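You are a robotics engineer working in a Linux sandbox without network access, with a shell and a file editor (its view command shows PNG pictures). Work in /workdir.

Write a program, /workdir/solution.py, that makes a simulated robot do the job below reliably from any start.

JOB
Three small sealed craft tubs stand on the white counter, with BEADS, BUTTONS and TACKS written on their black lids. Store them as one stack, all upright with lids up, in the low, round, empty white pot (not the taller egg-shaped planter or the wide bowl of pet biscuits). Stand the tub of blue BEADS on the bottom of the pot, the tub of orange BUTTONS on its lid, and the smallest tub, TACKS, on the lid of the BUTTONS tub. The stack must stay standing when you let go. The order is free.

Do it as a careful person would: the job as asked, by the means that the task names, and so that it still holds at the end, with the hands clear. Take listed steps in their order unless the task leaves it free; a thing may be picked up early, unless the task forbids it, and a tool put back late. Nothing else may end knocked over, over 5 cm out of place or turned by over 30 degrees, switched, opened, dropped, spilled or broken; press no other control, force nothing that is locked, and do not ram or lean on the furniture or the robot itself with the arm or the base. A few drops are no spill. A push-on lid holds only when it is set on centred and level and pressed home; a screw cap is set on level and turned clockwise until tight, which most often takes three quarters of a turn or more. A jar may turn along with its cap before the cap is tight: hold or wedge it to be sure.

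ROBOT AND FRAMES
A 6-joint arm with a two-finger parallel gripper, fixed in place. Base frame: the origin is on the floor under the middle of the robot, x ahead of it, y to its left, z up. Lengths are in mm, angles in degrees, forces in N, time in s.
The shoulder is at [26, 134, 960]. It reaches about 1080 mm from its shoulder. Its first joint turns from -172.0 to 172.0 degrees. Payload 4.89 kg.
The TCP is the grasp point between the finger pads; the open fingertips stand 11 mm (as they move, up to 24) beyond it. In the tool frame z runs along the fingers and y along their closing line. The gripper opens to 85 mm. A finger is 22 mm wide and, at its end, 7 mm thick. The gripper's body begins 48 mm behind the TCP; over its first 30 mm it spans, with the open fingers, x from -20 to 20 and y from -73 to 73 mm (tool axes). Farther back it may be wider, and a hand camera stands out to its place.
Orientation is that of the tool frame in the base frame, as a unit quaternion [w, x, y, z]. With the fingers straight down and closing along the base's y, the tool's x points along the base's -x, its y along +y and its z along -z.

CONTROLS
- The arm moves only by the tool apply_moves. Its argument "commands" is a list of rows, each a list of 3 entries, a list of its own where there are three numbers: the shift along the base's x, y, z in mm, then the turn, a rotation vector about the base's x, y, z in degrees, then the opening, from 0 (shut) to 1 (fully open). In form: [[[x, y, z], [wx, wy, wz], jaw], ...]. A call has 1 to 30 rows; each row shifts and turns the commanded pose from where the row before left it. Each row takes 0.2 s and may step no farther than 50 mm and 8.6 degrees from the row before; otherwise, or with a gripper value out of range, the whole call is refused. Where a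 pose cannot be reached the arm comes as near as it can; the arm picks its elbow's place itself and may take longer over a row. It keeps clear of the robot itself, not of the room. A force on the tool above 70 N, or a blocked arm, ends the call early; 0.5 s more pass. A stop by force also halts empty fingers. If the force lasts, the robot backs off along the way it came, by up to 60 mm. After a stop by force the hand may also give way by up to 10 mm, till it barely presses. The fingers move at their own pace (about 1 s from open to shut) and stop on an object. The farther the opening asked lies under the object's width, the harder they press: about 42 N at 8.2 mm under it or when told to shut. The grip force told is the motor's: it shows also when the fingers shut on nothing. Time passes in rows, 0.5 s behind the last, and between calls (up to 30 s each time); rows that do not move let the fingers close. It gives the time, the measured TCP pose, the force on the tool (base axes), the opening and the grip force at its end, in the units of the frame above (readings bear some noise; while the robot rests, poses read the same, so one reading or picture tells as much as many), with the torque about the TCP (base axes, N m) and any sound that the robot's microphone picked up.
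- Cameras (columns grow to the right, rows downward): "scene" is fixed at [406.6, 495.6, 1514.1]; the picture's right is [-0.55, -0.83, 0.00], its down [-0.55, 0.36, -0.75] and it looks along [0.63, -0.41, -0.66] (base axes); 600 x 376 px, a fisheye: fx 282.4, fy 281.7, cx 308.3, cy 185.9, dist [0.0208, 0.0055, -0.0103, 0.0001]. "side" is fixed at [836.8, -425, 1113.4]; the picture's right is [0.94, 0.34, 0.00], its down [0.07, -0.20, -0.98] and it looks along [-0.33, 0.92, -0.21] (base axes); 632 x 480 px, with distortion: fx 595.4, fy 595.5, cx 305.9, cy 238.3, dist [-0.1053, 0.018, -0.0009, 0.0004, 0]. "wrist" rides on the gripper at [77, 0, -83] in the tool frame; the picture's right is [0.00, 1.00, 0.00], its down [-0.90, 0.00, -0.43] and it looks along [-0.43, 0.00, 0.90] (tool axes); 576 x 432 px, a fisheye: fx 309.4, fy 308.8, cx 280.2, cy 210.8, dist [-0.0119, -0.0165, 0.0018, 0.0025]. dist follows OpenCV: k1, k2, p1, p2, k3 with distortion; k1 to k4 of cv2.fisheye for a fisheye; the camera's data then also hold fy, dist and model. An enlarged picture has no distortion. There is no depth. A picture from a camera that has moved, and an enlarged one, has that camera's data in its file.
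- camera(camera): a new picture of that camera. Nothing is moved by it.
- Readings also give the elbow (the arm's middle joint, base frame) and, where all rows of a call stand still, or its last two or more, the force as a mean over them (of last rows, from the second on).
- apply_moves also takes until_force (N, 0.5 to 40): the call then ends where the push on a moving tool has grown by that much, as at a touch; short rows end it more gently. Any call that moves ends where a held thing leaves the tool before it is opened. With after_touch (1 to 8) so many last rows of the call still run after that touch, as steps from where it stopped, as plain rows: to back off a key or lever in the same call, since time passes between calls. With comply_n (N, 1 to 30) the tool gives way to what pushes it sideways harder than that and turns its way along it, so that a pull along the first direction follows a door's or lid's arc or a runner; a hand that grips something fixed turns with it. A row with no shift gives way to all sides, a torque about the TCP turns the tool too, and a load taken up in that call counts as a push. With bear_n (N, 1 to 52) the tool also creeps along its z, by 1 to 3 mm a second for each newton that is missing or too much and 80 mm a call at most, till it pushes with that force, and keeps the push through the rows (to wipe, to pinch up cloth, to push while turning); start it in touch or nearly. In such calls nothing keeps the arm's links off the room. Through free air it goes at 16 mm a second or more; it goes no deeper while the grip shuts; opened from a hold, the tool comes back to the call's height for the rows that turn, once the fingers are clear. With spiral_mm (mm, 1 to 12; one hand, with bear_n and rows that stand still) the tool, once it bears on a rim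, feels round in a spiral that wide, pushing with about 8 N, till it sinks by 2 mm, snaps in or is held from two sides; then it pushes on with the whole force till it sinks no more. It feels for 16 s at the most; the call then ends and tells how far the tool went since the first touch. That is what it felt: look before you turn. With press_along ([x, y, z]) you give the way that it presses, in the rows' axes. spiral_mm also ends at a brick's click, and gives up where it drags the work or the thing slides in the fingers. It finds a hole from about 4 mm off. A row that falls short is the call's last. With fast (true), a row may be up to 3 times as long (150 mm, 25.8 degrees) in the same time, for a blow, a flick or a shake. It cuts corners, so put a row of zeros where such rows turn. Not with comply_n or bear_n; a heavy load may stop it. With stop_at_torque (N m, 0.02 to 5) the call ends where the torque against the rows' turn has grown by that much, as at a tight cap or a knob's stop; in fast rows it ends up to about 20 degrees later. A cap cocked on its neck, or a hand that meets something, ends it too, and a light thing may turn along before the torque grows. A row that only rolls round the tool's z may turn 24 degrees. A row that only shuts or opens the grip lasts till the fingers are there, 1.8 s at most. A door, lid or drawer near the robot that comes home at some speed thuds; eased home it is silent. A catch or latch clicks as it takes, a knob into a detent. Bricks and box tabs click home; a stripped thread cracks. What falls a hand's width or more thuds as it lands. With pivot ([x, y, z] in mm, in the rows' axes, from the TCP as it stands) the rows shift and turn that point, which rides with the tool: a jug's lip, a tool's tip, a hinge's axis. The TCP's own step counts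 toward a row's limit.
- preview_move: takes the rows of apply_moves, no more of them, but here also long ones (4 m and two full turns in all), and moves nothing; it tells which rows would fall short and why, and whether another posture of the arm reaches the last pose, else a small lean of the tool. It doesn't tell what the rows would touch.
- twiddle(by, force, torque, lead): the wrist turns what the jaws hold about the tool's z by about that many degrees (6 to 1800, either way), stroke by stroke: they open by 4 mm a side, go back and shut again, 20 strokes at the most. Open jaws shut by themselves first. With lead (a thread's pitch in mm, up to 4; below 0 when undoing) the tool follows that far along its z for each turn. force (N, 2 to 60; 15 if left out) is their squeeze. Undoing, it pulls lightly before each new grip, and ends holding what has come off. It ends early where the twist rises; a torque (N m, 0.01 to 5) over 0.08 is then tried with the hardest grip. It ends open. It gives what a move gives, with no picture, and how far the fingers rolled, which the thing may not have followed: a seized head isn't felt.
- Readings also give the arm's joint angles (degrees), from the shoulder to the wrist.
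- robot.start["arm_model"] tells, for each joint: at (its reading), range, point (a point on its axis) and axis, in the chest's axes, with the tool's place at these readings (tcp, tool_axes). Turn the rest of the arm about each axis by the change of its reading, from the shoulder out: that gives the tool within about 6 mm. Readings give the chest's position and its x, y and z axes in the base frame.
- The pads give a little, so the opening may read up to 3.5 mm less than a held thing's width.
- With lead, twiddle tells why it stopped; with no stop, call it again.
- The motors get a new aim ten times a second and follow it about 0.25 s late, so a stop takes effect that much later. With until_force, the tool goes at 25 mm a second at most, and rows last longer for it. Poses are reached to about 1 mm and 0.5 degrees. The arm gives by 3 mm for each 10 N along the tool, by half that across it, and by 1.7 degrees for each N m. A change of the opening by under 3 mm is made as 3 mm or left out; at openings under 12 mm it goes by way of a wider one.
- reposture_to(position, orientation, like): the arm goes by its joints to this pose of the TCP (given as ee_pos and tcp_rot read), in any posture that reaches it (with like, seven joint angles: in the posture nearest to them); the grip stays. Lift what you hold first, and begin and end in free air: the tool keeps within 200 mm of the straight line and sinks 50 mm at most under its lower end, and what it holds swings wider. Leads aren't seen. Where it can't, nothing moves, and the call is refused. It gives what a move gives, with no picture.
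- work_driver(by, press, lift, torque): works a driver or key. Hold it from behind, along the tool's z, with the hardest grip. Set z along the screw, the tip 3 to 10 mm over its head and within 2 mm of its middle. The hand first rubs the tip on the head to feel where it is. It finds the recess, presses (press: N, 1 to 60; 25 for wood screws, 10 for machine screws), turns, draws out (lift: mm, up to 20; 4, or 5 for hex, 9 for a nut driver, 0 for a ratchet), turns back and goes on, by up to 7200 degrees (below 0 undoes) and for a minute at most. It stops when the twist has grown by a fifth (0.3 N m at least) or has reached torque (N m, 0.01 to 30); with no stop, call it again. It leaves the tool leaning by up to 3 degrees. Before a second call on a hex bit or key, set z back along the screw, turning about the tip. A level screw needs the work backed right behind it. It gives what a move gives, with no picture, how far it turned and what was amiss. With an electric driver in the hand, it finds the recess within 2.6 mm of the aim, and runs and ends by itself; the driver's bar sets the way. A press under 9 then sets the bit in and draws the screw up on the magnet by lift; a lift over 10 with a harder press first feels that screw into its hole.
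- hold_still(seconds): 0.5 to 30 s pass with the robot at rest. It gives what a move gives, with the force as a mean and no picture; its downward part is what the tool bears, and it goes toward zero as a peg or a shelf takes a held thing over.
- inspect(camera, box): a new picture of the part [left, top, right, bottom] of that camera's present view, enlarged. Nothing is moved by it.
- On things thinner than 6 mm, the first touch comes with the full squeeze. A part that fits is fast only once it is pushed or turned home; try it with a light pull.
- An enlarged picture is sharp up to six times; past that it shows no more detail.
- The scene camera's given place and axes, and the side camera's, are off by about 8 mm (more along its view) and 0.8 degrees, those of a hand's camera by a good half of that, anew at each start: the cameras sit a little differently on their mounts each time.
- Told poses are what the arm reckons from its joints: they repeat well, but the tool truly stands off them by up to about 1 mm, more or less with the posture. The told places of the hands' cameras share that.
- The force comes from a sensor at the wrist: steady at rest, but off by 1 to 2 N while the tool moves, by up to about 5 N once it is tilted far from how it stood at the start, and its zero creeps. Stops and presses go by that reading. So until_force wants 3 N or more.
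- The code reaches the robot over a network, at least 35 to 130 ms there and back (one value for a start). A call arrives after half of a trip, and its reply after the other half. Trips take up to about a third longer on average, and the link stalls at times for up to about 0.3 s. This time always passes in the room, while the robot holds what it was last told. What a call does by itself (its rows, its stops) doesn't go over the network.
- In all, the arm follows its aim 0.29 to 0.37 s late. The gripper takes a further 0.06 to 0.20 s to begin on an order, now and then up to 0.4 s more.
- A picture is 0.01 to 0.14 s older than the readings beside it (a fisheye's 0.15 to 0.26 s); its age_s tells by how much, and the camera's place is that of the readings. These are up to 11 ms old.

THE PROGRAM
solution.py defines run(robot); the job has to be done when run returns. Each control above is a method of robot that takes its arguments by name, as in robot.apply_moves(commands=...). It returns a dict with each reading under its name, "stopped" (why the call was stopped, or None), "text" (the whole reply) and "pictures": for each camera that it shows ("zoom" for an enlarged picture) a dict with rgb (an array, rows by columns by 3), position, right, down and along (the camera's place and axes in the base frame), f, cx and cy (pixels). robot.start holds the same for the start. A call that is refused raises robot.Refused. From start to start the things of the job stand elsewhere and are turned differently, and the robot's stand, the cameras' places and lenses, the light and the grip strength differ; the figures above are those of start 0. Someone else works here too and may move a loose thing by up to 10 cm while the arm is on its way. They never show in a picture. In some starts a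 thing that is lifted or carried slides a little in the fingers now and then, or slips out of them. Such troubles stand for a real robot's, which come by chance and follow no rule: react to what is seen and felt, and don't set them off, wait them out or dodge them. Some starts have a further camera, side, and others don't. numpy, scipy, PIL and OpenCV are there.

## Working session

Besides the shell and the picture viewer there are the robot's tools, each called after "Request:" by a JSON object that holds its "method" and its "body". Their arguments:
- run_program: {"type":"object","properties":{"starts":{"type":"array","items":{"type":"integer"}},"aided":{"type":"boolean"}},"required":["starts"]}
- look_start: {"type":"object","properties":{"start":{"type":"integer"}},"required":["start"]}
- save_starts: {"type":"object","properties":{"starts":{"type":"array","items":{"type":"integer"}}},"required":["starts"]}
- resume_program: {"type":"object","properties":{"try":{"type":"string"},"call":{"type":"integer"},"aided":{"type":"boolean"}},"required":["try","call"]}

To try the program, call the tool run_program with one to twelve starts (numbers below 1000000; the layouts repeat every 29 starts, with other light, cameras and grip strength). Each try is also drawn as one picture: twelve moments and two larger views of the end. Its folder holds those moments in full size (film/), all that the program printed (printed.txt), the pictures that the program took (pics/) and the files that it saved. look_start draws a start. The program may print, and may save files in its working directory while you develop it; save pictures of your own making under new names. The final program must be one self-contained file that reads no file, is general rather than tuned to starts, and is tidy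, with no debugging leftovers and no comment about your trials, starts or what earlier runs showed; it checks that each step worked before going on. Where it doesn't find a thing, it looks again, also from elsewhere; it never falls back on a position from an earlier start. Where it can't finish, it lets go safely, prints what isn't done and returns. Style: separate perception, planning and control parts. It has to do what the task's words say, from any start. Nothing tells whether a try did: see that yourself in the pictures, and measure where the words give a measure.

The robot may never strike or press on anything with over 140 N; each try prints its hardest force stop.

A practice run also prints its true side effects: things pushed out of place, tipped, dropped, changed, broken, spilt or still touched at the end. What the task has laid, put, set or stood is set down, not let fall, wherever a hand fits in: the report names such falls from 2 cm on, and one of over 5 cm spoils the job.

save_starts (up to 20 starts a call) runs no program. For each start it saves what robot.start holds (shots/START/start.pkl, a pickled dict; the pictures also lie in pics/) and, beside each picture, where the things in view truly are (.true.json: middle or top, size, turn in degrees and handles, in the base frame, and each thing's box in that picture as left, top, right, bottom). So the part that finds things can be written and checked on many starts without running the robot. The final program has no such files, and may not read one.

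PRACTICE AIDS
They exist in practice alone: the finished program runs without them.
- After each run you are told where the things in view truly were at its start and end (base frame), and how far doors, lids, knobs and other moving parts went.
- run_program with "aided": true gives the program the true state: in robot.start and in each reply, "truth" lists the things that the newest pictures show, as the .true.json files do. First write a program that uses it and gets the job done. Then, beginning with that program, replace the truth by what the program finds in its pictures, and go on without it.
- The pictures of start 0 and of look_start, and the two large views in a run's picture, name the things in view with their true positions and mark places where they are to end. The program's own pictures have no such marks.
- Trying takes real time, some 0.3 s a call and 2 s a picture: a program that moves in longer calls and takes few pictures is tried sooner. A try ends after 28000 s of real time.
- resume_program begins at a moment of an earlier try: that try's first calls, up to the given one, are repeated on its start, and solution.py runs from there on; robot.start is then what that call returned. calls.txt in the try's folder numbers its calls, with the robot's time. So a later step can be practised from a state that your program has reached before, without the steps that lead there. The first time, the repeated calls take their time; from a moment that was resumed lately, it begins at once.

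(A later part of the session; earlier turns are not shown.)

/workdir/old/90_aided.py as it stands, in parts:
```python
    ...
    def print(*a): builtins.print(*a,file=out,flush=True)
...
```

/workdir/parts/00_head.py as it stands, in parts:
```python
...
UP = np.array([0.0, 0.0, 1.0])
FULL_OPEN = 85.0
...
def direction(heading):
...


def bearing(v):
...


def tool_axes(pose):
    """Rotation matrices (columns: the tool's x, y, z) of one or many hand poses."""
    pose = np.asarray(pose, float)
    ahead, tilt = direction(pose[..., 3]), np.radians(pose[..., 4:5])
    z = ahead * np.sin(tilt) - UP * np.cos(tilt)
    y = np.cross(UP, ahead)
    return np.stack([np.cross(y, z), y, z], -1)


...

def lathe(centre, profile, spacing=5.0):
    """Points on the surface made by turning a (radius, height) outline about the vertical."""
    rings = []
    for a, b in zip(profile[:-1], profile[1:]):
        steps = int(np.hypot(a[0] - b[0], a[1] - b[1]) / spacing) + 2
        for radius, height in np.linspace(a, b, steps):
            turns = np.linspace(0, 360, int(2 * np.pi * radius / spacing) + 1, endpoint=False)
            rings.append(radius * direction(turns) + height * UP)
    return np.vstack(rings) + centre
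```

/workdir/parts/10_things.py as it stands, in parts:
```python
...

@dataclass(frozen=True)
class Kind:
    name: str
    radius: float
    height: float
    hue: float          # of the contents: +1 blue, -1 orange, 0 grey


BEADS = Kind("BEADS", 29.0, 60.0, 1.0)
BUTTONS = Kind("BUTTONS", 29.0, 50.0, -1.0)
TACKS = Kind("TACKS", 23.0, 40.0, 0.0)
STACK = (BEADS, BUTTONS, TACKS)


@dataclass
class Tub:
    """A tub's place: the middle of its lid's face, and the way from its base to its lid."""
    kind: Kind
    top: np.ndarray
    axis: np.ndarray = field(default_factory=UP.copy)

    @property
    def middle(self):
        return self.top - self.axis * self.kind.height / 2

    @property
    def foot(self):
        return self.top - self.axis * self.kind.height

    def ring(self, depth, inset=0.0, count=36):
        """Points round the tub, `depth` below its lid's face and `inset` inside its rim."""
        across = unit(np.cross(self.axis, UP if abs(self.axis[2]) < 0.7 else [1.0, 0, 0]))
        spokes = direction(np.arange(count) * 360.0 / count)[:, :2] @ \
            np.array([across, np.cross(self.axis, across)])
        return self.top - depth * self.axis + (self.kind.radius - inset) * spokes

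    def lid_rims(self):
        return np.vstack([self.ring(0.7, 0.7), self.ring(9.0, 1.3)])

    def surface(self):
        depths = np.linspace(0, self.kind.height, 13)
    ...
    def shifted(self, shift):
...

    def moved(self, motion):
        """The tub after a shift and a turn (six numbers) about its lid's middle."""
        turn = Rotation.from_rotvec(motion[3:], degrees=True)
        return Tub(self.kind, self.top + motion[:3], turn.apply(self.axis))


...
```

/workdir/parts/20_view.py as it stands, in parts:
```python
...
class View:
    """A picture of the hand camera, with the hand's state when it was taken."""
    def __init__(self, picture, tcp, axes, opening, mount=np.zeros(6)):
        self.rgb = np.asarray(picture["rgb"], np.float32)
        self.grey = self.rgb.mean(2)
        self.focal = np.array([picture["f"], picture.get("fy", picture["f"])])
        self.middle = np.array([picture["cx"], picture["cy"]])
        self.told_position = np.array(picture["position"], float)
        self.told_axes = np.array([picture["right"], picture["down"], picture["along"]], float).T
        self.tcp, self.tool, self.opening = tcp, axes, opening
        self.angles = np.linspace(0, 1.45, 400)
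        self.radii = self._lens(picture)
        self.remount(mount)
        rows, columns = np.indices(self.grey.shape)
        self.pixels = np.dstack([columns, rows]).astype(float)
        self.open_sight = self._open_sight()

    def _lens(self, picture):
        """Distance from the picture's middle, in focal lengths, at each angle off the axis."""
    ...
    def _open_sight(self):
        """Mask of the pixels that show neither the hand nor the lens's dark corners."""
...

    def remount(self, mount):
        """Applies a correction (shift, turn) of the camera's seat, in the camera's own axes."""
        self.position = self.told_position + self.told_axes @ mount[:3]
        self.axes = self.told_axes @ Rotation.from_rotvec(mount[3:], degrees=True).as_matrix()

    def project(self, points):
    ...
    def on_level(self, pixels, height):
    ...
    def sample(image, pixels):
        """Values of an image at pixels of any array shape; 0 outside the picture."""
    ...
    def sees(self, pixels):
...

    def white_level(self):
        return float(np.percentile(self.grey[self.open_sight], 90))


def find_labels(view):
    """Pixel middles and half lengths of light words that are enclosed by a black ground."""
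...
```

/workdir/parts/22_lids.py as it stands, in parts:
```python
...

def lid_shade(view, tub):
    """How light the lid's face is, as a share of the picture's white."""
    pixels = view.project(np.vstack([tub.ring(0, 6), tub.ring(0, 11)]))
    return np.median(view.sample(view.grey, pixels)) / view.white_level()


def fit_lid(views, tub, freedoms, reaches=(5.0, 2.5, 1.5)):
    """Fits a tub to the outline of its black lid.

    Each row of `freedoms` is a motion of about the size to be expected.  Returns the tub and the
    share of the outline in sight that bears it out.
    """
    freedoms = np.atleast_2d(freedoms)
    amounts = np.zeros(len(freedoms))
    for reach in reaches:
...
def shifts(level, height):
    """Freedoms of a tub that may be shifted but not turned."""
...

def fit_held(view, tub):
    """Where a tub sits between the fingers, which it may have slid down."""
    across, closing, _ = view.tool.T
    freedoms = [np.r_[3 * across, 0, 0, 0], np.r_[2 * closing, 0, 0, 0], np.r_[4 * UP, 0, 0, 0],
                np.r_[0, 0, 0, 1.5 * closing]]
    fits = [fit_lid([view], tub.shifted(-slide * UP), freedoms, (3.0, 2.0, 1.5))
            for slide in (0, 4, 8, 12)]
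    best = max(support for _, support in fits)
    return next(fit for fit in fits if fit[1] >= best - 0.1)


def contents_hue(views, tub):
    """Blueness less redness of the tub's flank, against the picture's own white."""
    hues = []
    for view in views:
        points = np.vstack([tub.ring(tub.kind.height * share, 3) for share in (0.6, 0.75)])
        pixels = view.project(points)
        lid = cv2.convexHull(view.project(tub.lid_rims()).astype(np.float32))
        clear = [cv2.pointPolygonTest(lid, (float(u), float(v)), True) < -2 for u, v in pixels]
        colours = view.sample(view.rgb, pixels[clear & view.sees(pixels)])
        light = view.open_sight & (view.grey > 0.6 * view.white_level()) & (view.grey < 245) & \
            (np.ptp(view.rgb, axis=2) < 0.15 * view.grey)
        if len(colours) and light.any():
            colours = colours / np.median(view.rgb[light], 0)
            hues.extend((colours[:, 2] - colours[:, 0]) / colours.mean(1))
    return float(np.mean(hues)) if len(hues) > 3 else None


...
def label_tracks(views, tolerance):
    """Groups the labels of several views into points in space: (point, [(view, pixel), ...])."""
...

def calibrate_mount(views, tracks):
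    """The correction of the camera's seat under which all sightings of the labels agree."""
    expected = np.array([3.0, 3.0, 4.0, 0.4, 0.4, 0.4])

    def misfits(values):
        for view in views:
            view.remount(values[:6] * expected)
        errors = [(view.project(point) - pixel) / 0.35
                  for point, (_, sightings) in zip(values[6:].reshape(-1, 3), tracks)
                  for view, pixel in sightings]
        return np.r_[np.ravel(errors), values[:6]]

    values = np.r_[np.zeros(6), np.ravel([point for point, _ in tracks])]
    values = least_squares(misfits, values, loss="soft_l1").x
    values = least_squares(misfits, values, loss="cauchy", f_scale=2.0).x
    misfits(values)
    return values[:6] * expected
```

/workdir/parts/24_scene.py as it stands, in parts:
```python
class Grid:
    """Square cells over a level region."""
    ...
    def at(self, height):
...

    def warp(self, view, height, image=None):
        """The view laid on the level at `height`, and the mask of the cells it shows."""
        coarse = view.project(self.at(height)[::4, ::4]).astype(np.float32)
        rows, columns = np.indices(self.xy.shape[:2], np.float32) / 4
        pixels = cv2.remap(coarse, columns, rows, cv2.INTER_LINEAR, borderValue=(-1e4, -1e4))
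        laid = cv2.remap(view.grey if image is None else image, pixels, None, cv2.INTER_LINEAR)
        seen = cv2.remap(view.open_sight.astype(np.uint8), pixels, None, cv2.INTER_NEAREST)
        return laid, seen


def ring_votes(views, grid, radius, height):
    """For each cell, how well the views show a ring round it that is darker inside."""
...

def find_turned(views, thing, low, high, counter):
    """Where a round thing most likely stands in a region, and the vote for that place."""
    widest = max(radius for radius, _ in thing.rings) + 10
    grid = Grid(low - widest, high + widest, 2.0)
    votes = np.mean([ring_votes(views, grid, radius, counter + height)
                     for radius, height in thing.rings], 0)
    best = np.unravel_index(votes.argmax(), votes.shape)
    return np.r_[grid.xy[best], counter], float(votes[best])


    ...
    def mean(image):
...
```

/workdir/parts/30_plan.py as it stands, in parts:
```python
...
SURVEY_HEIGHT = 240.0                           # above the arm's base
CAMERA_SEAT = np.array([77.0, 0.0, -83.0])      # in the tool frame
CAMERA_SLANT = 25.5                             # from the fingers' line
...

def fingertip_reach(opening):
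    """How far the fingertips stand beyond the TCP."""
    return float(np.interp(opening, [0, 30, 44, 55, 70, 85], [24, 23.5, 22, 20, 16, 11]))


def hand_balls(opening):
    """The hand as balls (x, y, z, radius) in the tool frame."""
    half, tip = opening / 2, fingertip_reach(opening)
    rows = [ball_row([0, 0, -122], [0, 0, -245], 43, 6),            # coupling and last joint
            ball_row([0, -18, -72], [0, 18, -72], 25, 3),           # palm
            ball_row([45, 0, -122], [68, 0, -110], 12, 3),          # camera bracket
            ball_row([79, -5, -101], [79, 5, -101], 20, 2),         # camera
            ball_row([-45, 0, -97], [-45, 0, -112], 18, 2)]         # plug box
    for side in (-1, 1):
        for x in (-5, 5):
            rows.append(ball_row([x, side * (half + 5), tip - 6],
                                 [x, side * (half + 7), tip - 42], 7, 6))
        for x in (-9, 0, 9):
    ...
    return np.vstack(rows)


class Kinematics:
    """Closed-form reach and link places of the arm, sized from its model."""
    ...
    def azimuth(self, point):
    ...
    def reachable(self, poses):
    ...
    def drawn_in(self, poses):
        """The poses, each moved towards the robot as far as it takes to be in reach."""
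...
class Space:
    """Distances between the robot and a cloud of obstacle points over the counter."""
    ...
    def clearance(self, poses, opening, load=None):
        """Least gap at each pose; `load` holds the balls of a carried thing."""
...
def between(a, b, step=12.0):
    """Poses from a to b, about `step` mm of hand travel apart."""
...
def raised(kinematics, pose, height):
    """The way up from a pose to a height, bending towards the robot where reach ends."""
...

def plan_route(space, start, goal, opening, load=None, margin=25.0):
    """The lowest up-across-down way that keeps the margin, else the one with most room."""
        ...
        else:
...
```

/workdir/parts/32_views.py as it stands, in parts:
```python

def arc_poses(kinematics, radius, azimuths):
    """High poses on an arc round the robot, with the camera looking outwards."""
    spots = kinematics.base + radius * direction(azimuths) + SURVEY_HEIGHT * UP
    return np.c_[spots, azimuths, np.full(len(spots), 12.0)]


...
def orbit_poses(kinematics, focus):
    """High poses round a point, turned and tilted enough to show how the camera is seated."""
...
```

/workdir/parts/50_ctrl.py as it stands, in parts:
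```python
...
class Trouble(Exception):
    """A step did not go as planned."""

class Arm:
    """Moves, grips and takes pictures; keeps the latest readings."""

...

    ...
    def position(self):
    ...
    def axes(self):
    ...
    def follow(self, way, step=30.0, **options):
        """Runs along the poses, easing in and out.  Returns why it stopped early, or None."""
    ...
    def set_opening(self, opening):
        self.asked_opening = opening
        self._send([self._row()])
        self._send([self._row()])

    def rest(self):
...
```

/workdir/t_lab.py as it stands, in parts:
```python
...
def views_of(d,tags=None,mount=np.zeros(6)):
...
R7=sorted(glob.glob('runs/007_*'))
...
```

View /workdir/pics/m.png

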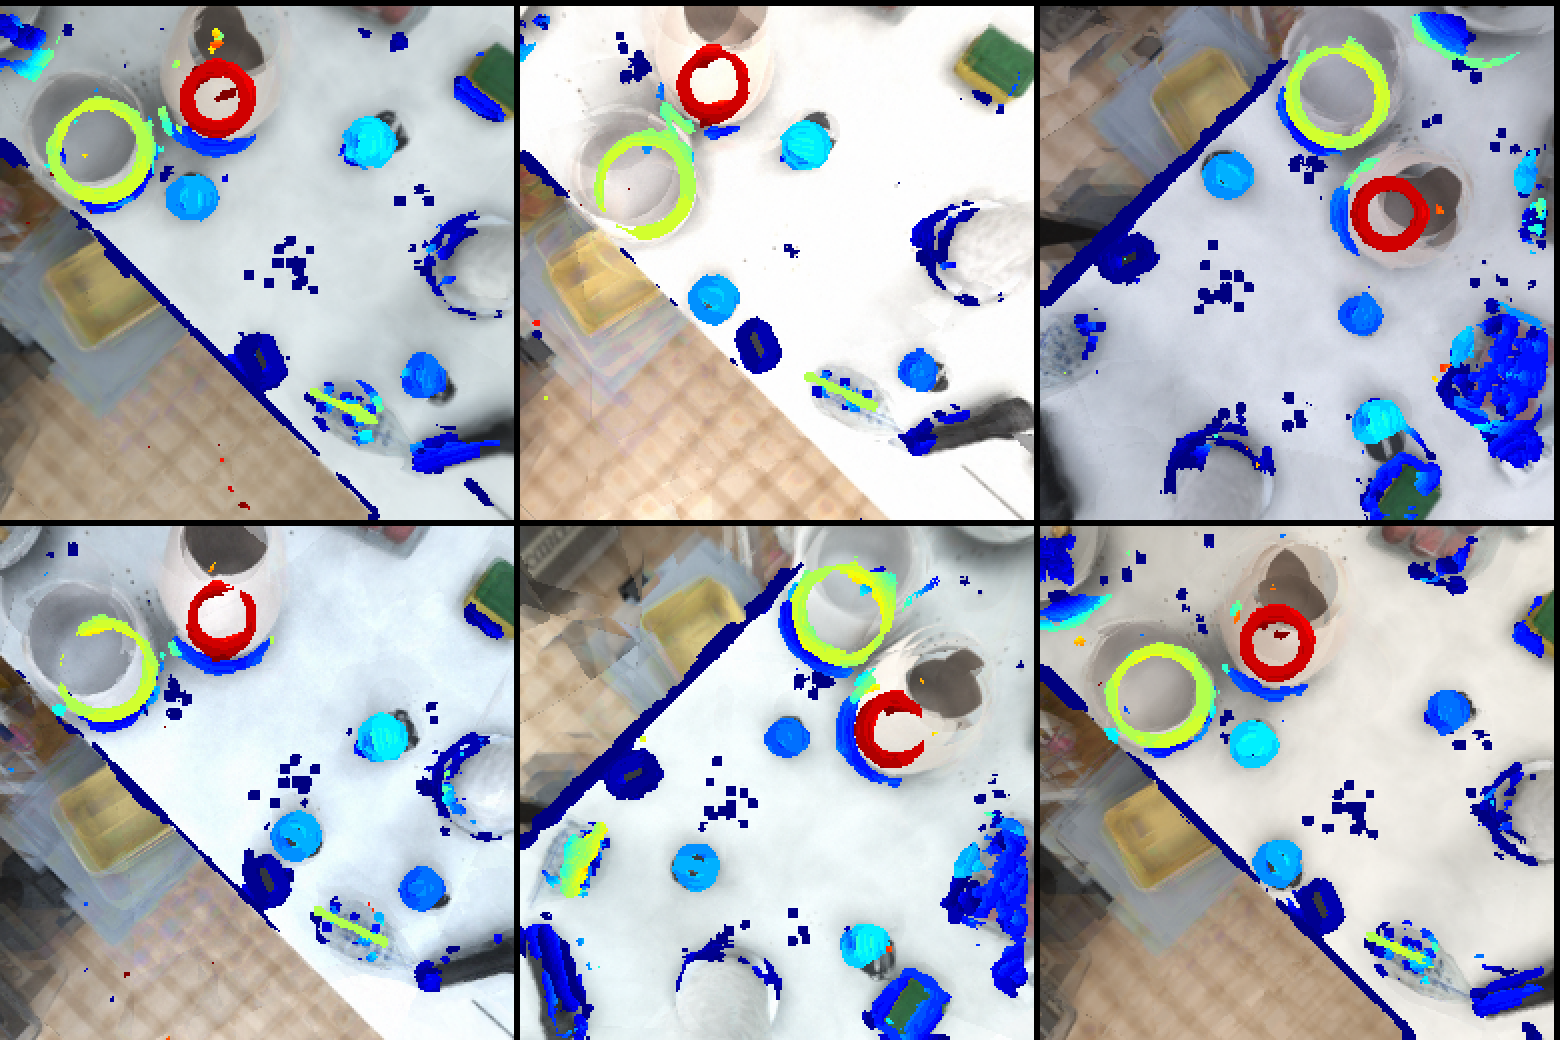

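```bash
cd /workdir && python - <<'EOF'
# ---- things
s=open('parts/10_things.py').read()
s=s.replace('''    def moved(self''','''    def transformed(self, rotation, shift):
        return Tub(self.kind, rotation @ self.top + shift, rotation @ self.axis)

    def moved(self''')
s=s[:s.index("@dataclass(frozen=True)\nclass Turned")]+'''@dataclass(frozen=True)
class Vessel:
    """A round vessel: its (radius, height) outline, and the inner rim of its mouth."""
    outline: tuple
    mouth_radius: float
    height: float


POT = Vessel(((42, 0), (77, 22), (86, 46), (81, 82), (72, 92), (69, 92), (76, 80), (80, 46),
              (71, 24)), 69.0, 92.0)
PLANTER = Vessel(((45, 0), (75, 25), (82, 73), (65, 135), (48, 150), (0, 150)), 46.5, 150.0)
POT_FLOOR = 5.0
ROLL_RADIUS, ROLL_HEIGHT = 62.0, 288.0          # the paper towels on their stand
ROLL_OUTLINE = ((78, 0), (78, 8), (62, 8), (62, 288), (14, 288), (14, 360))


def seat_level(kind, counter):
    """The height at which a tub's base belongs."""
    return counter + POT_FLOOR + sum(lower.height for lower in STACK[:STACK.index(kind)])


@dataclass
class Scene:
    """What is known of the counter: its height, and the places of the things on it."""
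    counter: float
    pot: np.ndarray
    tubs: dict
    clutter: np.ndarray         # points on everything else
    ground: np.ndarray          # spots at which something has been seen to stand

    def points(self, without=None):
        tubs = [tub.surface() for kind, tub in self.tubs.items() if kind is not without]
        return np.vstack([self.clutter, lathe(self.pot, POT.outline, 4.0), *tubs])

    def below(self, kind):
        """The tub on which this one belongs, or None for the lowest."""
        return self.tubs[STACK[STACK.index(kind) - 1]] if kind is not STACK[0] else None

    def seat(self, kind):
        """Where the middle of a tub's base belongs."""
        return self.below(kind).top if self.below(kind) else self.pot + POT_FLOOR * UP

    def seated(self, kind):
        miss = self.tubs[kind].foot - self.seat(kind)
        return np.linalg.norm(miss[:2]) < 9 and abs(miss[2]) < 5 and self.tubs[kind].axis[2] > 0.99

    def to_do(self):
        """The tubs from the lowest one that is not in its place."""
        done = next((k for k, kind in enumerate(STACK) if not self.seated(kind)), len(STACK))
        return STACK[done:]

    def move_pot(self, place):
        """Notes the pot's new place, and takes what stands in it along."""
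        for kind, tub in self.tubs.items():
            if level_distance(tub.top, self.pot) < POT.mouth_radius:
                self.tubs[kind] = tub.shifted(place - self.pot)
        self.pot = place
'''
s=s.replace('''    hue: float          # of the contents: +1 blue, -1 orange, 0 grey
''','''    hues: tuple         # range of the contents' blueness less redness
''').replace('29.0, 60.0, 1.0)','29.0, 60.0, (-0.02, 1.0))').replace('29.0, 50.0, -1.0)','29.0, 50.0, (-1.0, 0.01))').replace('23.0, 40.0, 0.0)','23.0, 40.0, (-1.0, 1.0))')
open('parts/10_things.py','w').write(s)

s=open('parts/00_head.py').read()
s=s.replace('''def tool_axes(''','''def level_distance(a, b):
    return np.linalg.norm(np.asarray(a)[..., :2] - np.asarray(b)[..., :2], axis=-1)


def tool_axes(''')
s=s.replace('''def lathe(''','''def fingertip_reach(opening):
    """How far the fingertips stand beyond the TCP."""
    return float(np.interp(opening, [0, 30, 44, 55, 70, 85], [24, 23.5, 22, 20, 16, 11]))


def lathe(''')
open('parts/00_head.py','w').write(s)

s=open('parts/20_view.py').read()
s=s.replace('''    def remount(''','''    def hide(self, points):
        """Takes the outline of a thing in the foreground out of the open sight."""
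        cover = np.zeros(self.grey.shape, np.uint8)
        cv2.fillConvexPoly(cover, cv2.convexHull(self.project(points).astype(np.int32)), 1)
        self.open_sight &= cv2.dilate(cover, np.ones((11, 11), np.uint8)) == 0

    def remount(''')
s=s.replace('''        self.open_sight = self._open_sight()
''','''        self.open_sight = self._open_sight()
        self.white = float(np.percentile(self.grey[self.open_sight], 90))
''')
s=s.replace('''
    def white_level(self):
        return float(np.percentile(self.grey[self.open_sight], 90))
''','')
s=s.replace("view.white_level()","view.white")
open('parts/20_view.py','w').write(s)

s=open('parts/22_lids.py').read()
s=s.replace("view.white_level()","view.white")
s=s[:s.index("def lid_shade")]+s[s.index("def fit_lid"):]
s=s[:s.index("def fit_held")]+'''def fit_held(view, tub):
    """Where a tub sits between the fingers, which it may have slid down or swung in."""
    across, closing, _ = view.tool.T
    sliding = [np.r_[3 * across, 0, 0, 0], np.r_[2 * closing, 0, 0, 0], np.r_[4 * UP, 0, 0, 0]]
    swinging = sliding + [np.r_[0, 0, 0, 3 * closing]]
    fits = [fit_lid([view], tub.shifted(-slide * UP), freedoms, (3.0, 2.0, 1.5))
            for freedoms in (sliding, swinging) for slide in (0, 4, 8, 12)]
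    best = max(support for _, support in fits)
    return next(fit for fit in fits if fit[1] >= best - 0.12)


def find_near(view, tub, slack):
    """The upright tub as the view shows it within `slack` of where it is expected, or None."""
    labels = [view.on_level(pixel, tub.top[2]) for pixel, _ in find_labels(view)]
    seeds = sorted([tub.top, *labels], key=lambda seed: level_distance(seed, tub.top))
    fits = [fit_lid([view], Tub(tub.kind, seed), shifts(4, 2))
            for seed in seeds if level_distance(seed, tub.top) < slack]
    best, support = max(fits, key=lambda fit: fit[1])
    near = level_distance(best.top, tub.top) < slack and abs(best.top[2] - tub.top[2]) < 5
    return best if support > 0.55 and near else None


'''+s[s.index("def contents_hue"):]
s=s[:s.index("def calibrate_mount")]+'''def calibrate_mount(views):
    """The correction of the camera's seat under which all sightings of the labels agree."""
    expected = np.array([3.0, 3.0, 4.0, 0.4, 0.4, 0.4])
    mount = np.zeros(6)
    for tolerance in (12.0, 4.0):
        tracks = label_tracks(views, tolerance)

        def misfits(values):
            for view in views:
                view.remount(values[:6] * expected)
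            errors = [(view.project(point) - pixel) / 0.35
                      for point, (_, sightings) in zip(values[6:].reshape(-1, 3), tracks)
                      for view, pixel in sightings]
            return np.r_[np.ravel(errors), values[:6]]

        values = np.r_[mount, np.ravel([point for point, _ in tracks])]
        values = least_squares(misfits, values, loss="soft_l1").x
        values = least_squares(misfits, values, loss="cauchy", f_scale=2.0).x
        misfits(values)
        mount = values[:6]
    return mount * expected


def find_lids(views, tolerance=4.0, needed=0.7):
    """Each labelled round black lid, as an upright tub of each kind that it could belong to."""
    tubs = []
    for point, sightings in label_tracks(views, tolerance):
        showing = [view for view, _ in sightings]
        for kind in STACK:
            tub, support = fit_lid(showing, Tub(kind, point), shifts(2, 0))
            if support > needed:
                hue = contents_hue(showing, tub)
                if hue is None or kind.hues[0] < hue < kind.hues[1]:
                    tubs.append(tub)
    return tubs


def counter_height(tubs):
    """The level on which the most kinds of tub would have their bases."""
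    groups = [[tub for tub in tubs if abs(tub.foot[2] - other.foot[2]) < 4] for other in tubs]
    best = max(groups, key=lambda group: len({tub.kind for tub in group}))
    return float(np.mean([tub.foot[2] for tub in best]))
'''
open('parts/22_lids.py','w').write(s)

s=open('parts/24_scene.py').read()
s=s[:s.index("def find_turned")]
s=s.replace('''    def warp(''','''    def peak(self, votes):
        """The place of the highest vote, finer than a cell, and that vote."""
        best = np.unravel_index(votes.argmax(), votes.shape)
        close = level_distance(self.xy, self.xy[best]) < 2.5 * self.cell
        weights = np.maximum(votes - 0.75 * votes[best], 0)[close] + 1e-9
        return np.average(self.xy[close], 0, weights), float(votes[best])

    def warp(''')
s+='''def find_vessel(views, vessel, middle, span, counter, needed=0.48):
    """Where a vessel stands within `span` of a point, going by its mouth, or None."""
    reach = span + vessel.mouth_radius + 10
    grid = Grid(middle - reach, middle + reach, 2.0)
    place, vote = grid.peak(ring_votes(views, grid, vessel.mouth_radius, counter + vessel.height))
    return np.r_[place, counter] if vote > needed else None


def find_roll(views, middle, span, counter):
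    """Where the roll of paper towels stands, going by its two upright flanks, or None."""
    grid = Grid(middle - span, middle + span, 3.0)
    turns, slopes = np.arange(-180, 180, 0.2), np.radians(np.arange(-88, -10, 0.25))
    rays = direction(turns) * np.cos(slopes)[:, None, None] + np.sin(slopes)[:, None, None] * UP
    votes, weights = 0.0, 0.0
    for view in views:
        pixels = view.project(view.position + rays)
        seen = cv2.erode(view.sees(pixels).astype(np.uint8), np.ones((5, 15), np.uint8))
        rise, run = np.gradient(view.sample(cv2.GaussianBlur(view.grey, (0, 0), 0.8), pixels))
        rise, run = (rise / 0.25) ** 2, (run / 0.2 / np.cos(slopes)[:, None]) ** 2
        upright = np.cumsum(seen * (run - rise) / (run + rise + 36), 0)
        seen = np.cumsum(seen, 0, float)
        away = np.maximum(level_distance(grid.xy, view.position), ROLL_RADIUS + 1)
        tangent = np.sqrt(away ** 2 - ROLL_RADIUS ** 2)
        low, high = (np.searchsorted(slopes[:-1], np.arctan2(z - view.position[2], tangent))
                     for z in (counter + 15, counter + ROLL_HEIGHT - 8))
        for side in (-1, 1):
            turn = bearing(grid.xy - view.position[:2]) + \\
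                side * np.degrees(np.arcsin(ROLL_RADIUS / away))
            column = np.rint((turn + 180) / 0.2).astype(int) % len(turns)
            length = np.maximum(high - low, 20)
            votes = votes + (upright[high, column] - upright[low, column]) / length
            weights = weights + (seen[high, column] - seen[low, column]) / length
    place, vote = grid.peak(votes / np.maximum(weights, 0.5 * len(views)))
    return np.r_[place, counter] if vote > 0.5 else None


def find_raised(views, middle, span, counter):
    """Points above the counter at which the views agree on a pattern (a plane sweep)."""
    grid = Grid(middle - span, middle + span, 3.0)
    heights = np.arange(-12, 220, 5.0)
    grey_and_hue = np.array([[1 / 3, 1 / 3, 1 / 3], [-1, 0, 1]], np.float32).T
    images = [cv2.GaussianBlur(view.rgb, (0, 0), 0.8) @ grey_and_hue for view in views]
    scores = []
    for level in counter + heights:
        total, own, count = 0.0, 0.0, 0.0
        for view, image in zip(views, images):
            laid, seen = grid.warp(view, level, image)
            steep = level_distance(grid.xy, view.position) < 1.4 * (view.position[2] - level)
            seen = cv2.erode(seen, np.ones((9, 9), np.uint8)) * steep.astype(np.float32)
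            detail = laid - cv2.GaussianBlur(laid, (0, 0), 2.0)
            detail *= (seen / np.sqrt(cv2.blur((detail ** 2).sum(2), (5, 5)) + 8))[..., None]
            total, own, count = total + detail, own + detail ** 2, count + seen
        scores.append(cv2.blur((total ** 2 - own).sum(2), (5, 5)) /
                      np.maximum(cv2.blur(count * (count - 1), (5, 5)), 20))
    scores = np.array(scores)
    peaks = (scores >= ndimage.maximum_filter1d(scores, 5, axis=0)) & \\
        (scores > np.maximum(0.42, 0.8 * scores.max(0)))
    tops = np.where(peaks, heights[:, None, None], 0).max(0)
    tops = np.minimum(tops, ndimage.rank_filter(tops, -14, size=7))     # drops lone specks
    return np.c_[grid.xy[tops > 6], counter + tops[tops > 6]]


def place_tubs(lids, counter, pot):
    """Picks, for each kind, the lid that stands on the counter or at its level in the pot."""
    tubs = {}
    for tub in lids:
        if level_distance(tub.top, pot) > POT.mouth_radius:
            if abs(tub.foot[2] - counter) < 4.5:
                tubs.setdefault(tub.kind, tub)
        elif abs(tub.foot[2] - seat_level(tub.kind, counter)) < 4.5:
            for kind in STACK[:STACK.index(tub.kind) + 1]:
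                tubs[kind] = Tub(kind, np.r_[tub.top[:2], seat_level(kind, counter) + kind.height])
    return tubs


def map_scene(views, counter, pot, tubs):
    """Adds the things that are merely in the way to the pot and the tubs."""
    known = [(pot, 100.0)] + [(tub.middle, tub.kind.radius + 14) for tub in tubs.values()]
    places = np.array([place for place, _ in known])
    middle = (places.min(0) + places.max(0)) / 2
    span = np.ptp(places, axis=0).max() / 2
    clouds = []
    for place, outline in ((find_vessel(views, PLANTER, middle, span + 300, counter, 0.6),
                            PLANTER.outline),
                           (find_roll(views, middle, span + 380, counter), ROLL_OUTLINE)):
        if place is not None:
            known.append((place, 98.0))
            clouds.append(lathe(place, outline))
    tops = find_raised(views, middle, span + 220, counter)
    tops = tops[np.all([level_distance(tops, place) > radius for place, radius in known], 0)]
    clouds += [tops[tops[:, 2] - depth > counter] - depth * UP for depth in range(0, 220, 8)]
    return Scene(counter, pot, tubs, np.vstack(clouds), np.array([place for place, _ in known]))
'''
open('parts/24_scene.py','w').write(s)

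s=open('parts/30_plan.py').read()
s=s[:s.index("def fingertip_reach")]+s[s.index("def hand_balls"):]
s=s[:s.index("def plan_route")]+'''def plan_route(space, start, goal, opening, load=None, margin=30.0):
    """The lowest up-across-down way that keeps the margin, else the one with most room."""
    kinematics = space.kinematics
    needed = min(margin, space.clearance([start, goal], opening, load).min() - 1)
    best, best_gap = None, -np.inf
    for height in max(start[2], goal[2]) + np.arange(0, 400, 25):
        up, down = raised(kinematics, start, height), raised(kinematics, goal, height)
        across = kinematics.drawn_in(between(up[-1], down[-1]))
        way = np.vstack([up, across, down[::-1]])
        if not kinematics.reachable(way[1:]).all():
            continue
        gap = min(space.clearance(way, opening, load).min() - needed,
                  space.clearance(across, opening, load).min() - margin)
        if gap >= 0:
            return way
        if gap > best_gap + 1:
            best, best_gap = way, gap
    if best is None or space.clearance(best, opening, load).min() < min(needed, 2):
        return None
    return best


def load_balls(held):
    """A tub in the tool frame as balls."""
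    rings = [held.ring(depth, 6, 12) for depth in np.linspace(5, held.kind.height - 5, 5)]
    return np.c_[np.vstack(rings), np.full(60, 7.0)]


def grip_point(tub):
    """The lowest tub is held by its very top, so that the knuckles stay out of the pot."""
    return tub.top + tub.axis * (3.0 if tub.kind is STACK[0] else -6.0)


def approach_opening(kind):
    return 2 * kind.radius + 20


def best_pose(space, poses, costs, opening, load=None, enough=25.0):
    """Of the poses that can be entered from above, the one with most room for its cost."""
    kinematics = space.kinematics
    usable = kinematics.reachable(poses) & kinematics.reachable(shifted(poses, 35 * UP))
    if not usable.any():
        return None, -np.inf
    poses, costs = poses[usable], costs[usable]
    gaps = np.min([space.clearance(kinematics.drawn_in(shifted(poses, lift * UP)), opening, load)
                   for lift in (0, 35, 70)], 0)
    best = (np.minimum(gaps, enough) - costs).argmax()
    return poses[best], gaps[best]


def plan_grasp(space, tub):
    """The pose in which to take an upright tub by its lid, and the room that it leaves."""
    point = grip_point(tub)
    turns, tilts = np.meshgrid(np.arange(-150, 151, 10.0), np.arange(-42, 43, 3.0))
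    turns, tilts = turns.ravel(), tilts.ravel()
    poses = np.c_[np.tile(point, (len(turns), 1)), space.kinematics.azimuth(point) + turns, tilts]
    return best_pose(space, poses, 0.3 * np.abs(tilts) + 0.02 * np.abs(turns),
                     approach_opening(tub.kind))


def standing_pose(held, spot, heading):
    """The pose that stands the held tub upright on a spot."""
    pose = np.r_[spot, heading, np.degrees(np.arctan2(-held.axis[0], -held.axis[2]))]
    return shifted(pose, -tool_axes(pose) @ held.foot)


def plan_placing(space, held, spot):
    """The pose in which to set the held tub down, and the room that it leaves the hand."""
    turns = np.arange(-150, 151, 10.0)
    poses = np.array([standing_pose(held, spot, space.kinematics.azimuth(spot) + turn)
                      for turn in turns])
    return best_pose(space, poses, 0.03 * np.abs(turns), 2 * held.kind.radius)


def plan_parking(space, scene, held, near):
    """A free spot of counter on which the held tub can be stood and taken again from above."""
    spots = Grid(scene.ground.min(0), scene.ground.max(0) + 1, 20.0).at(scene.counter).reshape(-1, 3)
    ground = cv2.convexHull(scene.ground[:, :2].astype(np.float32))
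    spots = spots[[cv2.pointPolygonTest(ground, (x, y), True) > -10 for x, y, _ in spots]]
    room = space.tree.query(spots + 10 * UP)[0] - held.kind.radius
    upright = np.c_[spots + held.kind.height * UP, space.kinematics.azimuth(spots), 0 * room]
    merit = np.minimum(np.minimum(room, space.clearance(upright, FULL_OPEN)), 45) - \\
        0.03 * level_distance(spots, near)
    usable = (room > 20) & space.kinematics.reachable(shifted(upright, 50 * UP))
    for spot in spots[usable][np.argsort(-merit[usable])][:25]:
        pose, gap = plan_placing(space, held, spot)
        if gap > 12:
            return spot, pose
    return None
'''
open('parts/30_plan.py','w').write(s)

s=open('parts/32_views.py').read()
s=s.replace("np.full(len(spots), 12.0)","np.full(len(spots), 6.0)")
open('parts/32_views.py','w').write(s)
EOF
cat > parts/60_job.py <<'EOF'


class Stacker:
    """Carries out the job, checking each step by sight or touch."""

    MOST_MOVES = 14

    def __init__(self, robot):
        self.arm = Arm(robot)
        self.kinematics = self.arm.kinematics
        self.mount = None       # correction of the hand camera's seat
        self.scene = None
        self.held = None        # the tub in the hand, in the tool frame

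    # ---- looking

    def look(self):
        picture = self.arm.picture()
        return View(picture, self.arm.position, self.arm.axes, self.arm.opening,
                    np.zeros(6) if self.mount is None else self.mount)

    def tour(self, poses):
        """Views from a row of high poses, beginning at its nearer end."""
        ends = [len(between(self.arm.pose, pose)) for pose in poses[[0, -1]]]
        views = []
        for pose in poses if ends[0] <= ends[1] else poses[::-1]:
            self.move(self.kinematics.drawn_in(between(self.arm.pose, pose)), step=45)
            views.append(self.look())
        return views

    def survey(self):
        """Finds the pot, the tubs and what is in the way; looks from more places as needed."""
        self.move(raised(self.kinematics, self.arm.pose, self.kinematics.base[2] + SURVEY_HEIGHT))
        self.arm.set_opening(FULL_OPEN)
        views, missing = [], "the tubs"
        places = [self.scene.pot] + [tub.top for tub in self.scene.tubs.values()] if self.scene else []
        for radius, sweep in SEARCH_ARCS:
            if views or not places:
                views += self.tour(arc_poses(self.kinematics, radius, sweep))
                places += [tub.top for tub in find_lids(views, 12.0, 0.5)]
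            if not places:
                continue
            focus = (np.min(places, 0) + np.max(places, 0)) / 2
            views += self.tour(orbit_poses(self.kinematics, focus))
            if self.scene is None:
                self.mount = calibrate_mount(views)
            lids = find_lids(views)
            if not lids and self.scene is None:
                continue
            counter = self.scene.counter if self.scene else counter_height(lids)
            pot = find_vessel(views, POT, focus, 550, counter)
            if pot is None:
                missing = "the pot"
                continue
            tubs = place_tubs(lids, counter, pot)
            missing = " and ".join(kind.name for kind in STACK if kind not in tubs)
            if not missing:
                self.scene = map_scene(views, counter, pot, tubs)
                return
            places.append(pot)
        raise Impasse(f"could not find {missing}")

    def look_at_load(self):
        """Measures the held tub anew.  Returns the view, with that tub masked out."""
        view = self.look()
        if abs(self.arm.opening - 2 * self.held.kind.radius) > 7:
            name, self.held = self.held.kind.name, None
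            raise Trouble(f"{name} is not in the fingers")
        tub, support = fit_held(view, self.load)
        if support > 0.45:
            self.held = tub.transformed(self.arm.axes.T, -self.arm.axes.T @ self.arm.position)
        view.hide(self.load.surface())
        return view

    def look_at_seat(self, view):
        """Measures anew the pot and the lid on which the held tub belongs."""
        scene = self.scene
        pot = find_vessel([view], POT, scene.pot, 120, scene.counter, 0.4)
        if pot is not None:
            scene.move_pot(pot)
        below = scene.below(self.held.kind)
        if below is None:
            return pot is not None
        below = find_near(view, below, 20)
        if below is not None:
            scene.tubs[below.kind] = below
        return below is not None

    # ---- moving

    @property
    def load(self):
        return self.held.transformed(self.arm.axes, self.arm.position)

    def space(self, without=None):
        return Space(self.kinematics, self.scene.points(without), self.scene.counter)

    def move(self, way, **options):
        stopped = self.arm.follow(way, **options)
        if self.held and self.arm.opening < self.held.kind.radius:
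            name, self.held = self.held.kind.name, None
            raise Trouble(f"{name} slipped out of the fingers")
        if stopped:
            raise Trouble(f"the hand met something ({stopped})")

    def rise(self, lift, step=15.0):
        self.move(raised(self.kinematics, self.arm.pose, self.arm.position[2] + lift), step=step)

    def travel(self, goal):
        """Goes to a pose, or as near to it as the arm reaches, clear of all that is known."""
        way = plan_route(self.space(self.held and self.held.kind), self.arm.pose,
                         self.kinematics.drawn_in(goal), self.arm.opening,
                         self.held and load_balls(self.held))
        if way is None:
            raise Trouble("there is no free way")
        self.move(way)

    # ---- the steps

    def pick(self, kind):
        """Closes in on a tub, looking again at each stage, and lifts it."""
        tub = self.scene.tubs[kind]
        grasp, room = plan_grasp(self.space(kind), tub)
        if room < 1:
            raise Trouble(f"there is no room to take {kind.name}")
        self.travel(shifted(grasp, 100 * UP))
        self.arm.set_opening(approach_opening(kind))
        for lift, slack in ((35, 9), (0, 7), (None, 5)):
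            tub = find_near(self.look(), tub, slack)
            if tub is None:
                raise Trouble(f"{kind.name} is not where it was")
            self.scene.tubs[kind] = tub
            grasp[:3] = grip_point(tub)
            if lift:
                self.move(self.kinematics.drawn_in([shifted(grasp, lift * UP)]), step=20)
            elif lift == 0:
                self.move([grasp], step=10, until_force=8)
        self.arm.set_opening(0)
        self.held = tub.transformed(self.arm.axes.T, -self.arm.axes.T @ self.arm.position)
        self.rise(30)
        self.look_at_load()

    def aim(self, heading):
        """Brings the held tub over its seat, as both are seen now, and down to just above it."""
        kind, scene = self.held.kind, self.scene
        clear = max(scene.seat(kind)[2] + 40, scene.counter + POT.height + 25)

        def over_seat(height, ahead=0):
            spot = np.r_[scene.seat(kind)[:2], height] + ahead * direction(heading)
            return standing_pose(self.held, spot, heading)

        self.travel(over_seat(clear))
        for ahead in (0, 45, -45, 90):
            if ahead:
                self.travel(over_seat(clear + 30, ahead))
            if self.look_at_seat(self.look_at_load()):
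                break
        else:
            raise Trouble(f"the seat for {kind.name} is not in sight")
        if level_distance(self.load.foot, scene.seat(kind)) > 8:
            return False
        self.move([over_seat(clear - 10)], step=10)
        self.move([over_seat(scene.seat(kind)[2] + 14)], step=10, until_force=4)
        pot = find_vessel([self.look_at_load()], POT, scene.pot, 120, scene.counter, 0.4)
        if pot is not None and level_distance(pot, scene.pot) > 6:
            self.rise(clear - self.load.foot[2])
            scene.move_pot(pot)
            return False
        return True

    def set_down(self, spot):
        """Lowers the held tub till it is felt and seen to stand on a spot, then lets go."""
        kind, heading = self.held.kind, self.arm.pose[3]
        self.move([standing_pose(self.held, spot + 8 * UP, heading)], step=4, until_force=4)
        self.arm.follow([standing_pose(self.held, spot - 7 * UP, heading)], step=1, until_force=3)
        self.look_at_load()
        if abs(self.load.foot[2] - spot[2]) > 4.5:
            raise Trouble(f"{kind.name} does not come to stand")
        self.scene.tubs[kind] = Tub(kind, self.load.top)
        self.held = None
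        self.arm.set_opening(self.arm.opening + 9)
        self.rise(40, step=10)
        self.arm.set_opening(FULL_OPEN)
        self.rise(50)
        tub = find_near(self.look(), self.scene.tubs[kind], 15)
        if tub is None:
            raise Trouble(f"{kind.name} is not where it was set down")
        self.scene.tubs[kind] = tub

    def park(self):
        """Stands the held tub on a free spot of the counter."""
        parking = plan_parking(self.space(self.held.kind), self.scene, self.held, self.load.foot)
        if parking is None:
            raise Impasse(f"there is no free spot for {self.held.kind.name}")
        spot, pose = parking
        self.travel(shifted(pose, 70 * UP))
        self.look_at_load()
        self.move([standing_pose(self.held, spot + 14 * UP, pose[3])], step=10, until_force=4)
        self.set_down(spot)

    def store(self, kind):
        """Puts a tub on its seat, or parks it if the grip that it took does not fit the pot."""
        self.pick(kind)
        for _ in range(4):
            pose, room = plan_placing(self.space(kind), self.held, self.scene.seat(kind))
            if room < 2:
                break
            if self.aim(pose[3]):
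                self.set_down(self.scene.seat(kind))
                return
        self.park()

    def run(self):
        stale = True
        for _ in range(self.MOST_MOVES):
            try:
                if self.held:
                    self.park()
                if stale:
                    self.survey()
                    stale = False
                if not self.scene.to_do():
                    self.rise(80, step=30)
                    return
                self.store(self.scene.to_do()[0])
            except Trouble as trouble:
                print(f"{trouble}: looking again")
                stale = True
        raise Impasse("too many attempts failed")


def run(robot):
    stacker = Stacker(robot)
    try:
        stacker.run()
        print("BEADS, BUTTONS and TACKS stand as one stack in the pot.")
    except Impasse as impasse:
        print(f"Not done: {impasse}")
EOF
python - <<'EOF'
s=open('parts/50_ctrl.py').read()
s=s.replace('''class Arm:''','''class Impasse(Exception):
    """The job cannot be finished."""


class Arm:''')
s=s.replace('''        self.asked_opening = opening
        self._send''','''        if opening == self.asked_opening:
            return
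        self.asked_opening = opening
        self._send''')
open('parts/50_ctrl.py','w').write(s)
s=open('parts/30_plan.py').read()
s=s.replace('''CAMERA_SEAT =''','''SEARCH_ARCS = ((620, 40), (780, 45), (480, 70))  # radius, and sweep to either side
CAMERA_SEAT =''')
open('parts/30_plan.py','w').write(s)
s=open('parts/32_views.py').read()
s=s.replace('''def arc_poses(kinematics, radius, azimuths):
    """High poses on an arc round the robot, with the camera looking outwards."""
''','''def arc_poses(kinematics, radius, sweep):
    """High poses on an arc round the robot, with the camera looking outwards."""
    azimuths = np.linspace(-sweep, sweep, int(radius * sweep / 6000) + 1)
''')
open('parts/32_views.py','w').write(s)
EOF
cat > dev_wrap.py <<'EOF'


# ---- DEV
import pickle, time, traceback, functools
_run = run
def run(robot):
    out = open('detail.txt', 'w'); log = []; G = globals(); S = {}
    np.set_printoptions(precision=1, suppress=True, linewidth=200)
    def say(*a): print(f"{S['s'].arm.state['clock']:6.1f}" if S else '', *a, file=out, flush=True)
    def short(x):
        if isinstance(x, Tub): return f"{x.kind.name[:3]}{x.top}" + (f"ax{np.round(x.axis,2).tolist()}" if x.axis[2] < .9995 else '')
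        if isinstance(x, Kind): return x.name
        if isinstance(x, (tuple, list)): return '(' + ', '.join(short(y) for y in x) + ')'
        if isinstance(x, dict): return short(list(x.values()))
        if isinstance(x, float): return f"{x:.2f}"
        if isinstance(x, np.ndarray) and x.size < 8 or x is None or isinstance(x, (bool, np.bool_, int, str)): return str(x)
        return type(x).__name__
    for n in ['find_near', 'fit_held', 'find_vessel', 'find_roll', 'place_tubs', 'calibrate_mount', 'plan_grasp', 'plan_placing', 'plan_parking', 'counter_height', 'find_lids', 'find_fallen', 'plan_righting']:
        if n in G:
            def w(*a, _f=G[n], _n=n, **k):
                r = _f(*a, **k); say('  ', _n, '->', short(r)); return r
            G[n] = w
    tag = ['']
    for n in ['survey', 'pick', 'aim', 'set_down', 'park', 'store', 'stand_up']:
        if hasattr(Stacker, n):
            def w(self, *a, _f=getattr(Stacker, n), _n=n, **k):
                S['s'] = self; say(_n, short(a)); tag[0] = _n
                try: return _f(self, *a, **k)
                except Exception as e: say('!!', _n, repr(e), self.arm.pose, self.arm.opening); raise
            setattr(Stacker, n, w)
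    def look(self, _f=Stacker.look):
        v = _f(self); a = self.arm
        pic = dict(rgb=v.rgb.astype(np.uint8), **{k: x for k, x in P[0].items() if k != 'rgb'})
        log.append(dict(tag=tag[0], pic=pic, p=a.position, R=a.axes, width=a.opening, truth=P[1], clock=a.state['clock'], mount=self.mount))
        if tag[0] != 'survey':
            T = [t for t in P[1] or [] if 'centre' in t and t['name'].endswith(' pot')]
            say(f' look{len(log)-1}', a.pose, 'w', a.opening, 'F', a.state['ft_force'], ' '.join(f"{t['name'][:3]}{np.array(t['centre'])}" + (f"t{t['tilt']}" if t['tilt'] else '') for t in T))
        return v
    Stacker.look = look
    P = [None, None]
    def picture(self):
        self.rest(); r = self.robot.camera(camera='wrist'); P[:] = r['pictures']['wrist'], r.get('truth'); return P[0]
    Arm.picture = picture
    try: _run(robot)
    except Exception: traceback.print_exc(file=out); print(traceback.format_exc()[-400:])
    pickle.dump(log, open('log.pkl', 'wb'))
EOF
cat > build.sh <<'EOF'
#!/bin/sh
# build.sh [dev]
cat parts/*.py > solution.py
[ "$1" = dev ] && cat dev_wrap.py >> solution.py
python -m pyflakes solution.py 2>/dev/null; python -c "import ast;ast.parse(open('solution.py').read())"; wc -l solution.py
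EOF
chmod +x build.sh; ./build.sh dev
cat > t12.py <<'EOF'
from t_lab import *
for d in R7[:12]:
    V=views_of(d); T=V[-1].T; t0=time.time(); calibrate_mount(V); L=find_lids(V); c=counter_height(L); F=np.mean([t.top for t in L],0)
    pot=find_vessel(V,POT,F,550,c); tubs=place_tubs(L,c,pot); t1=time.time(); sc=map_scene(V,c,pot,tubs); t2=time.time()
    K=Kinematics(pickle.load(open('shots/%s/start.pkl'%d.split('start')[1],'rb')))
    print(d[9:],len(L),round(c,1),pot-T['glazed pot']['centre'],len(tubs),len(sc.clutter),len(sc.ground),round(t1-t0,1),round(t2-t1,1))
    for k in STACK:
        sp=Space(K,sc.points(k),c); g,gap=plan_grasp(sp,tubs[k]); R=tool_axes(g); held=tubs[k].transformed(R.T,-R.T@g[:3])
        p,pg=plan_placing(sp,held,sc.seat(k)); s=f'   {k.name} turn {g[3]-K.azimuth(g):.0f} tilt {g[4]} gap {gap:.1f} place gap {pg:.1f}'
        if pg<2: s+=f' park {plan_parking(sp,sc,held,g)}'
        print(s); sc.tubs[k]=Tub(k,sc.seat(k)+k.height*UP)
    print('   ',round(time.time()-t2,1))
EOF
python t12.py
```

```text
1242 solution.py
start0 3 770.0 [  1.4  -1.3 -46. ] 3 30325 6 3.4 5.0
   BEADS turn 10 tilt 0.0 gap 18.2 place gap 8.9
   BUTTONS turn 0 tilt 0.0 gap 40.0 place gap 24.3
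   TACKS turn 0 tilt 0.0 gap 46.7 place gap 11.4
    5.3
start10 3 769.5 [ -0.1  -2.7 -46.5] 3 26364 6 2.8 5.9
   BEADS turn 0 tilt 21.0 gap 25.7 place gap 4.0
   BUTTONS turn 80 tilt 3.0 gap 25.9 place gap 24.0
   TACKS turn 0 tilt 15.0 gap 6.8 place gap 10.6
    2.3
start11 3 769.5 [ -0.9  -1.2 -46.5] 3 17418 6 2.8 5.1
   BEADS turn -10 tilt 0.0 gap 30.0 place gap 8.9
   BUTTONS turn 0 tilt 0.0 gap 30.1 place gap 24.3
   TACKS turn -10 tilt 15.0 gap 20.0 place gap 10.6
    2.8
start13 3 769.5 [  2.   -1.7 -46.5] 3 23326 6 3.5 4.7
   BEADS turn 0 tilt 0.0 gap 40.4 place gap 8.9
   BUTTONS turn 0 tilt 0.0 gap 60.0 place gap 24.3
   TACKS turn -10 tilt 0.0 gap 26.5 place gap 11.5
    4.2
start18 3 768.4 [  1.8   0.  -47.6] 3 52200 6 3.4 5.7
   BEADS turn 50 tilt -21.0 gap 21.9 place gap 4.0
   BUTTONS turn 0 tilt 0.0 gap 50.8 place gap 24.3
   TACKS turn 40 tilt 0.0 gap 26.7 place gap 11.5
    3.0
start2 3 770.3 [  1.6  -1.4 -45.7] 3 22086 6 3.2 5.7
   BEADS turn -30 tilt 0.0 gap 27.4 place gap 8.9
   BUTTONS turn 0 tilt 0.0 gap 60.0 place gap 24.3
   TACKS turn 0 tilt 6.0 gap 36.4 place gap 11.0
    3.2
start21 3 769.8 [  1.2  -1.  -46.2] 3 17104 6 2.9 5.5
   BEADS turn 0 tilt 9.0 gap 60.0 place gap 7.1
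   BUTTONS turn 0 tilt 0.0 gap 32.8 place gap 24.3
   TACKS turn -10 tilt 6.0 gap 24.7 place gap 10.9
    2.9
start22 3 769.3 [ -2.4   0.5 -46.7] 3 43044 6 3.0 5.8
   BEADS turn 80 tilt -36.0 gap 25.7 place gap -0.7 park (array([724.7, -51.5, 769.3]), array([724.7, -51.5, 832.3,  -4.4, -36. ]))
   BUTTONS turn 0 tilt 0.0 gap 60.0 place gap 24.3
   TACKS turn 0 tilt 0.0 gap 31.6 place gap 11.4
    5.5
start26 3 769.8 [  0.1   0.1 -46.2] 3 29950 6 2.8 5.5
   BEADS turn 0 tilt 9.0 gap 35.3 place gap 7.2
   BUTTONS turn 0 tilt 0.0 gap 57.3 place gap 24.3
   TACKS turn 0 tilt 0.0 gap 48.0 place gap 11.5
    2.2
start4 3 769.1 [  1.8  -0.4 -46.9] 3 28033 6 3.6 4.9
   BEADS turn 70 tilt 0.0 gap 28.3 place gap 8.9
   BUTTONS turn -40 tilt 0.0 gap 28.8 place gap 24.3
   TACKS turn 0 tilt 21.0 gap 25.4 place gap 10.7
    2.9
start7 3 770.4 [  1.2  -1.7 -45.6] 3 26891 6 3.4 5.2
   BEADS turn 70 tilt 0.0 gap 32.7 place gap 8.9
   BUTTONS turn 0 tilt 0.0 gap 28.8 place gap 24.3
   TACKS turn 0 tilt 0.0 gap 29.7 place gap 11.4
    4.0
start8 3 770.3 [ -0.1  -0.6 -45.7] 3 41121 6 2.8 5.8
   BEADS turn 0 tilt 0.0 gap 60.0 place gap 8.9
   BUTTONS turn 0 tilt 0.0 gap 28.0 place gap 24.3
   TACKS turn -30 tilt 0.0 gap 29.8 place gap 11.5
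    4.4
```

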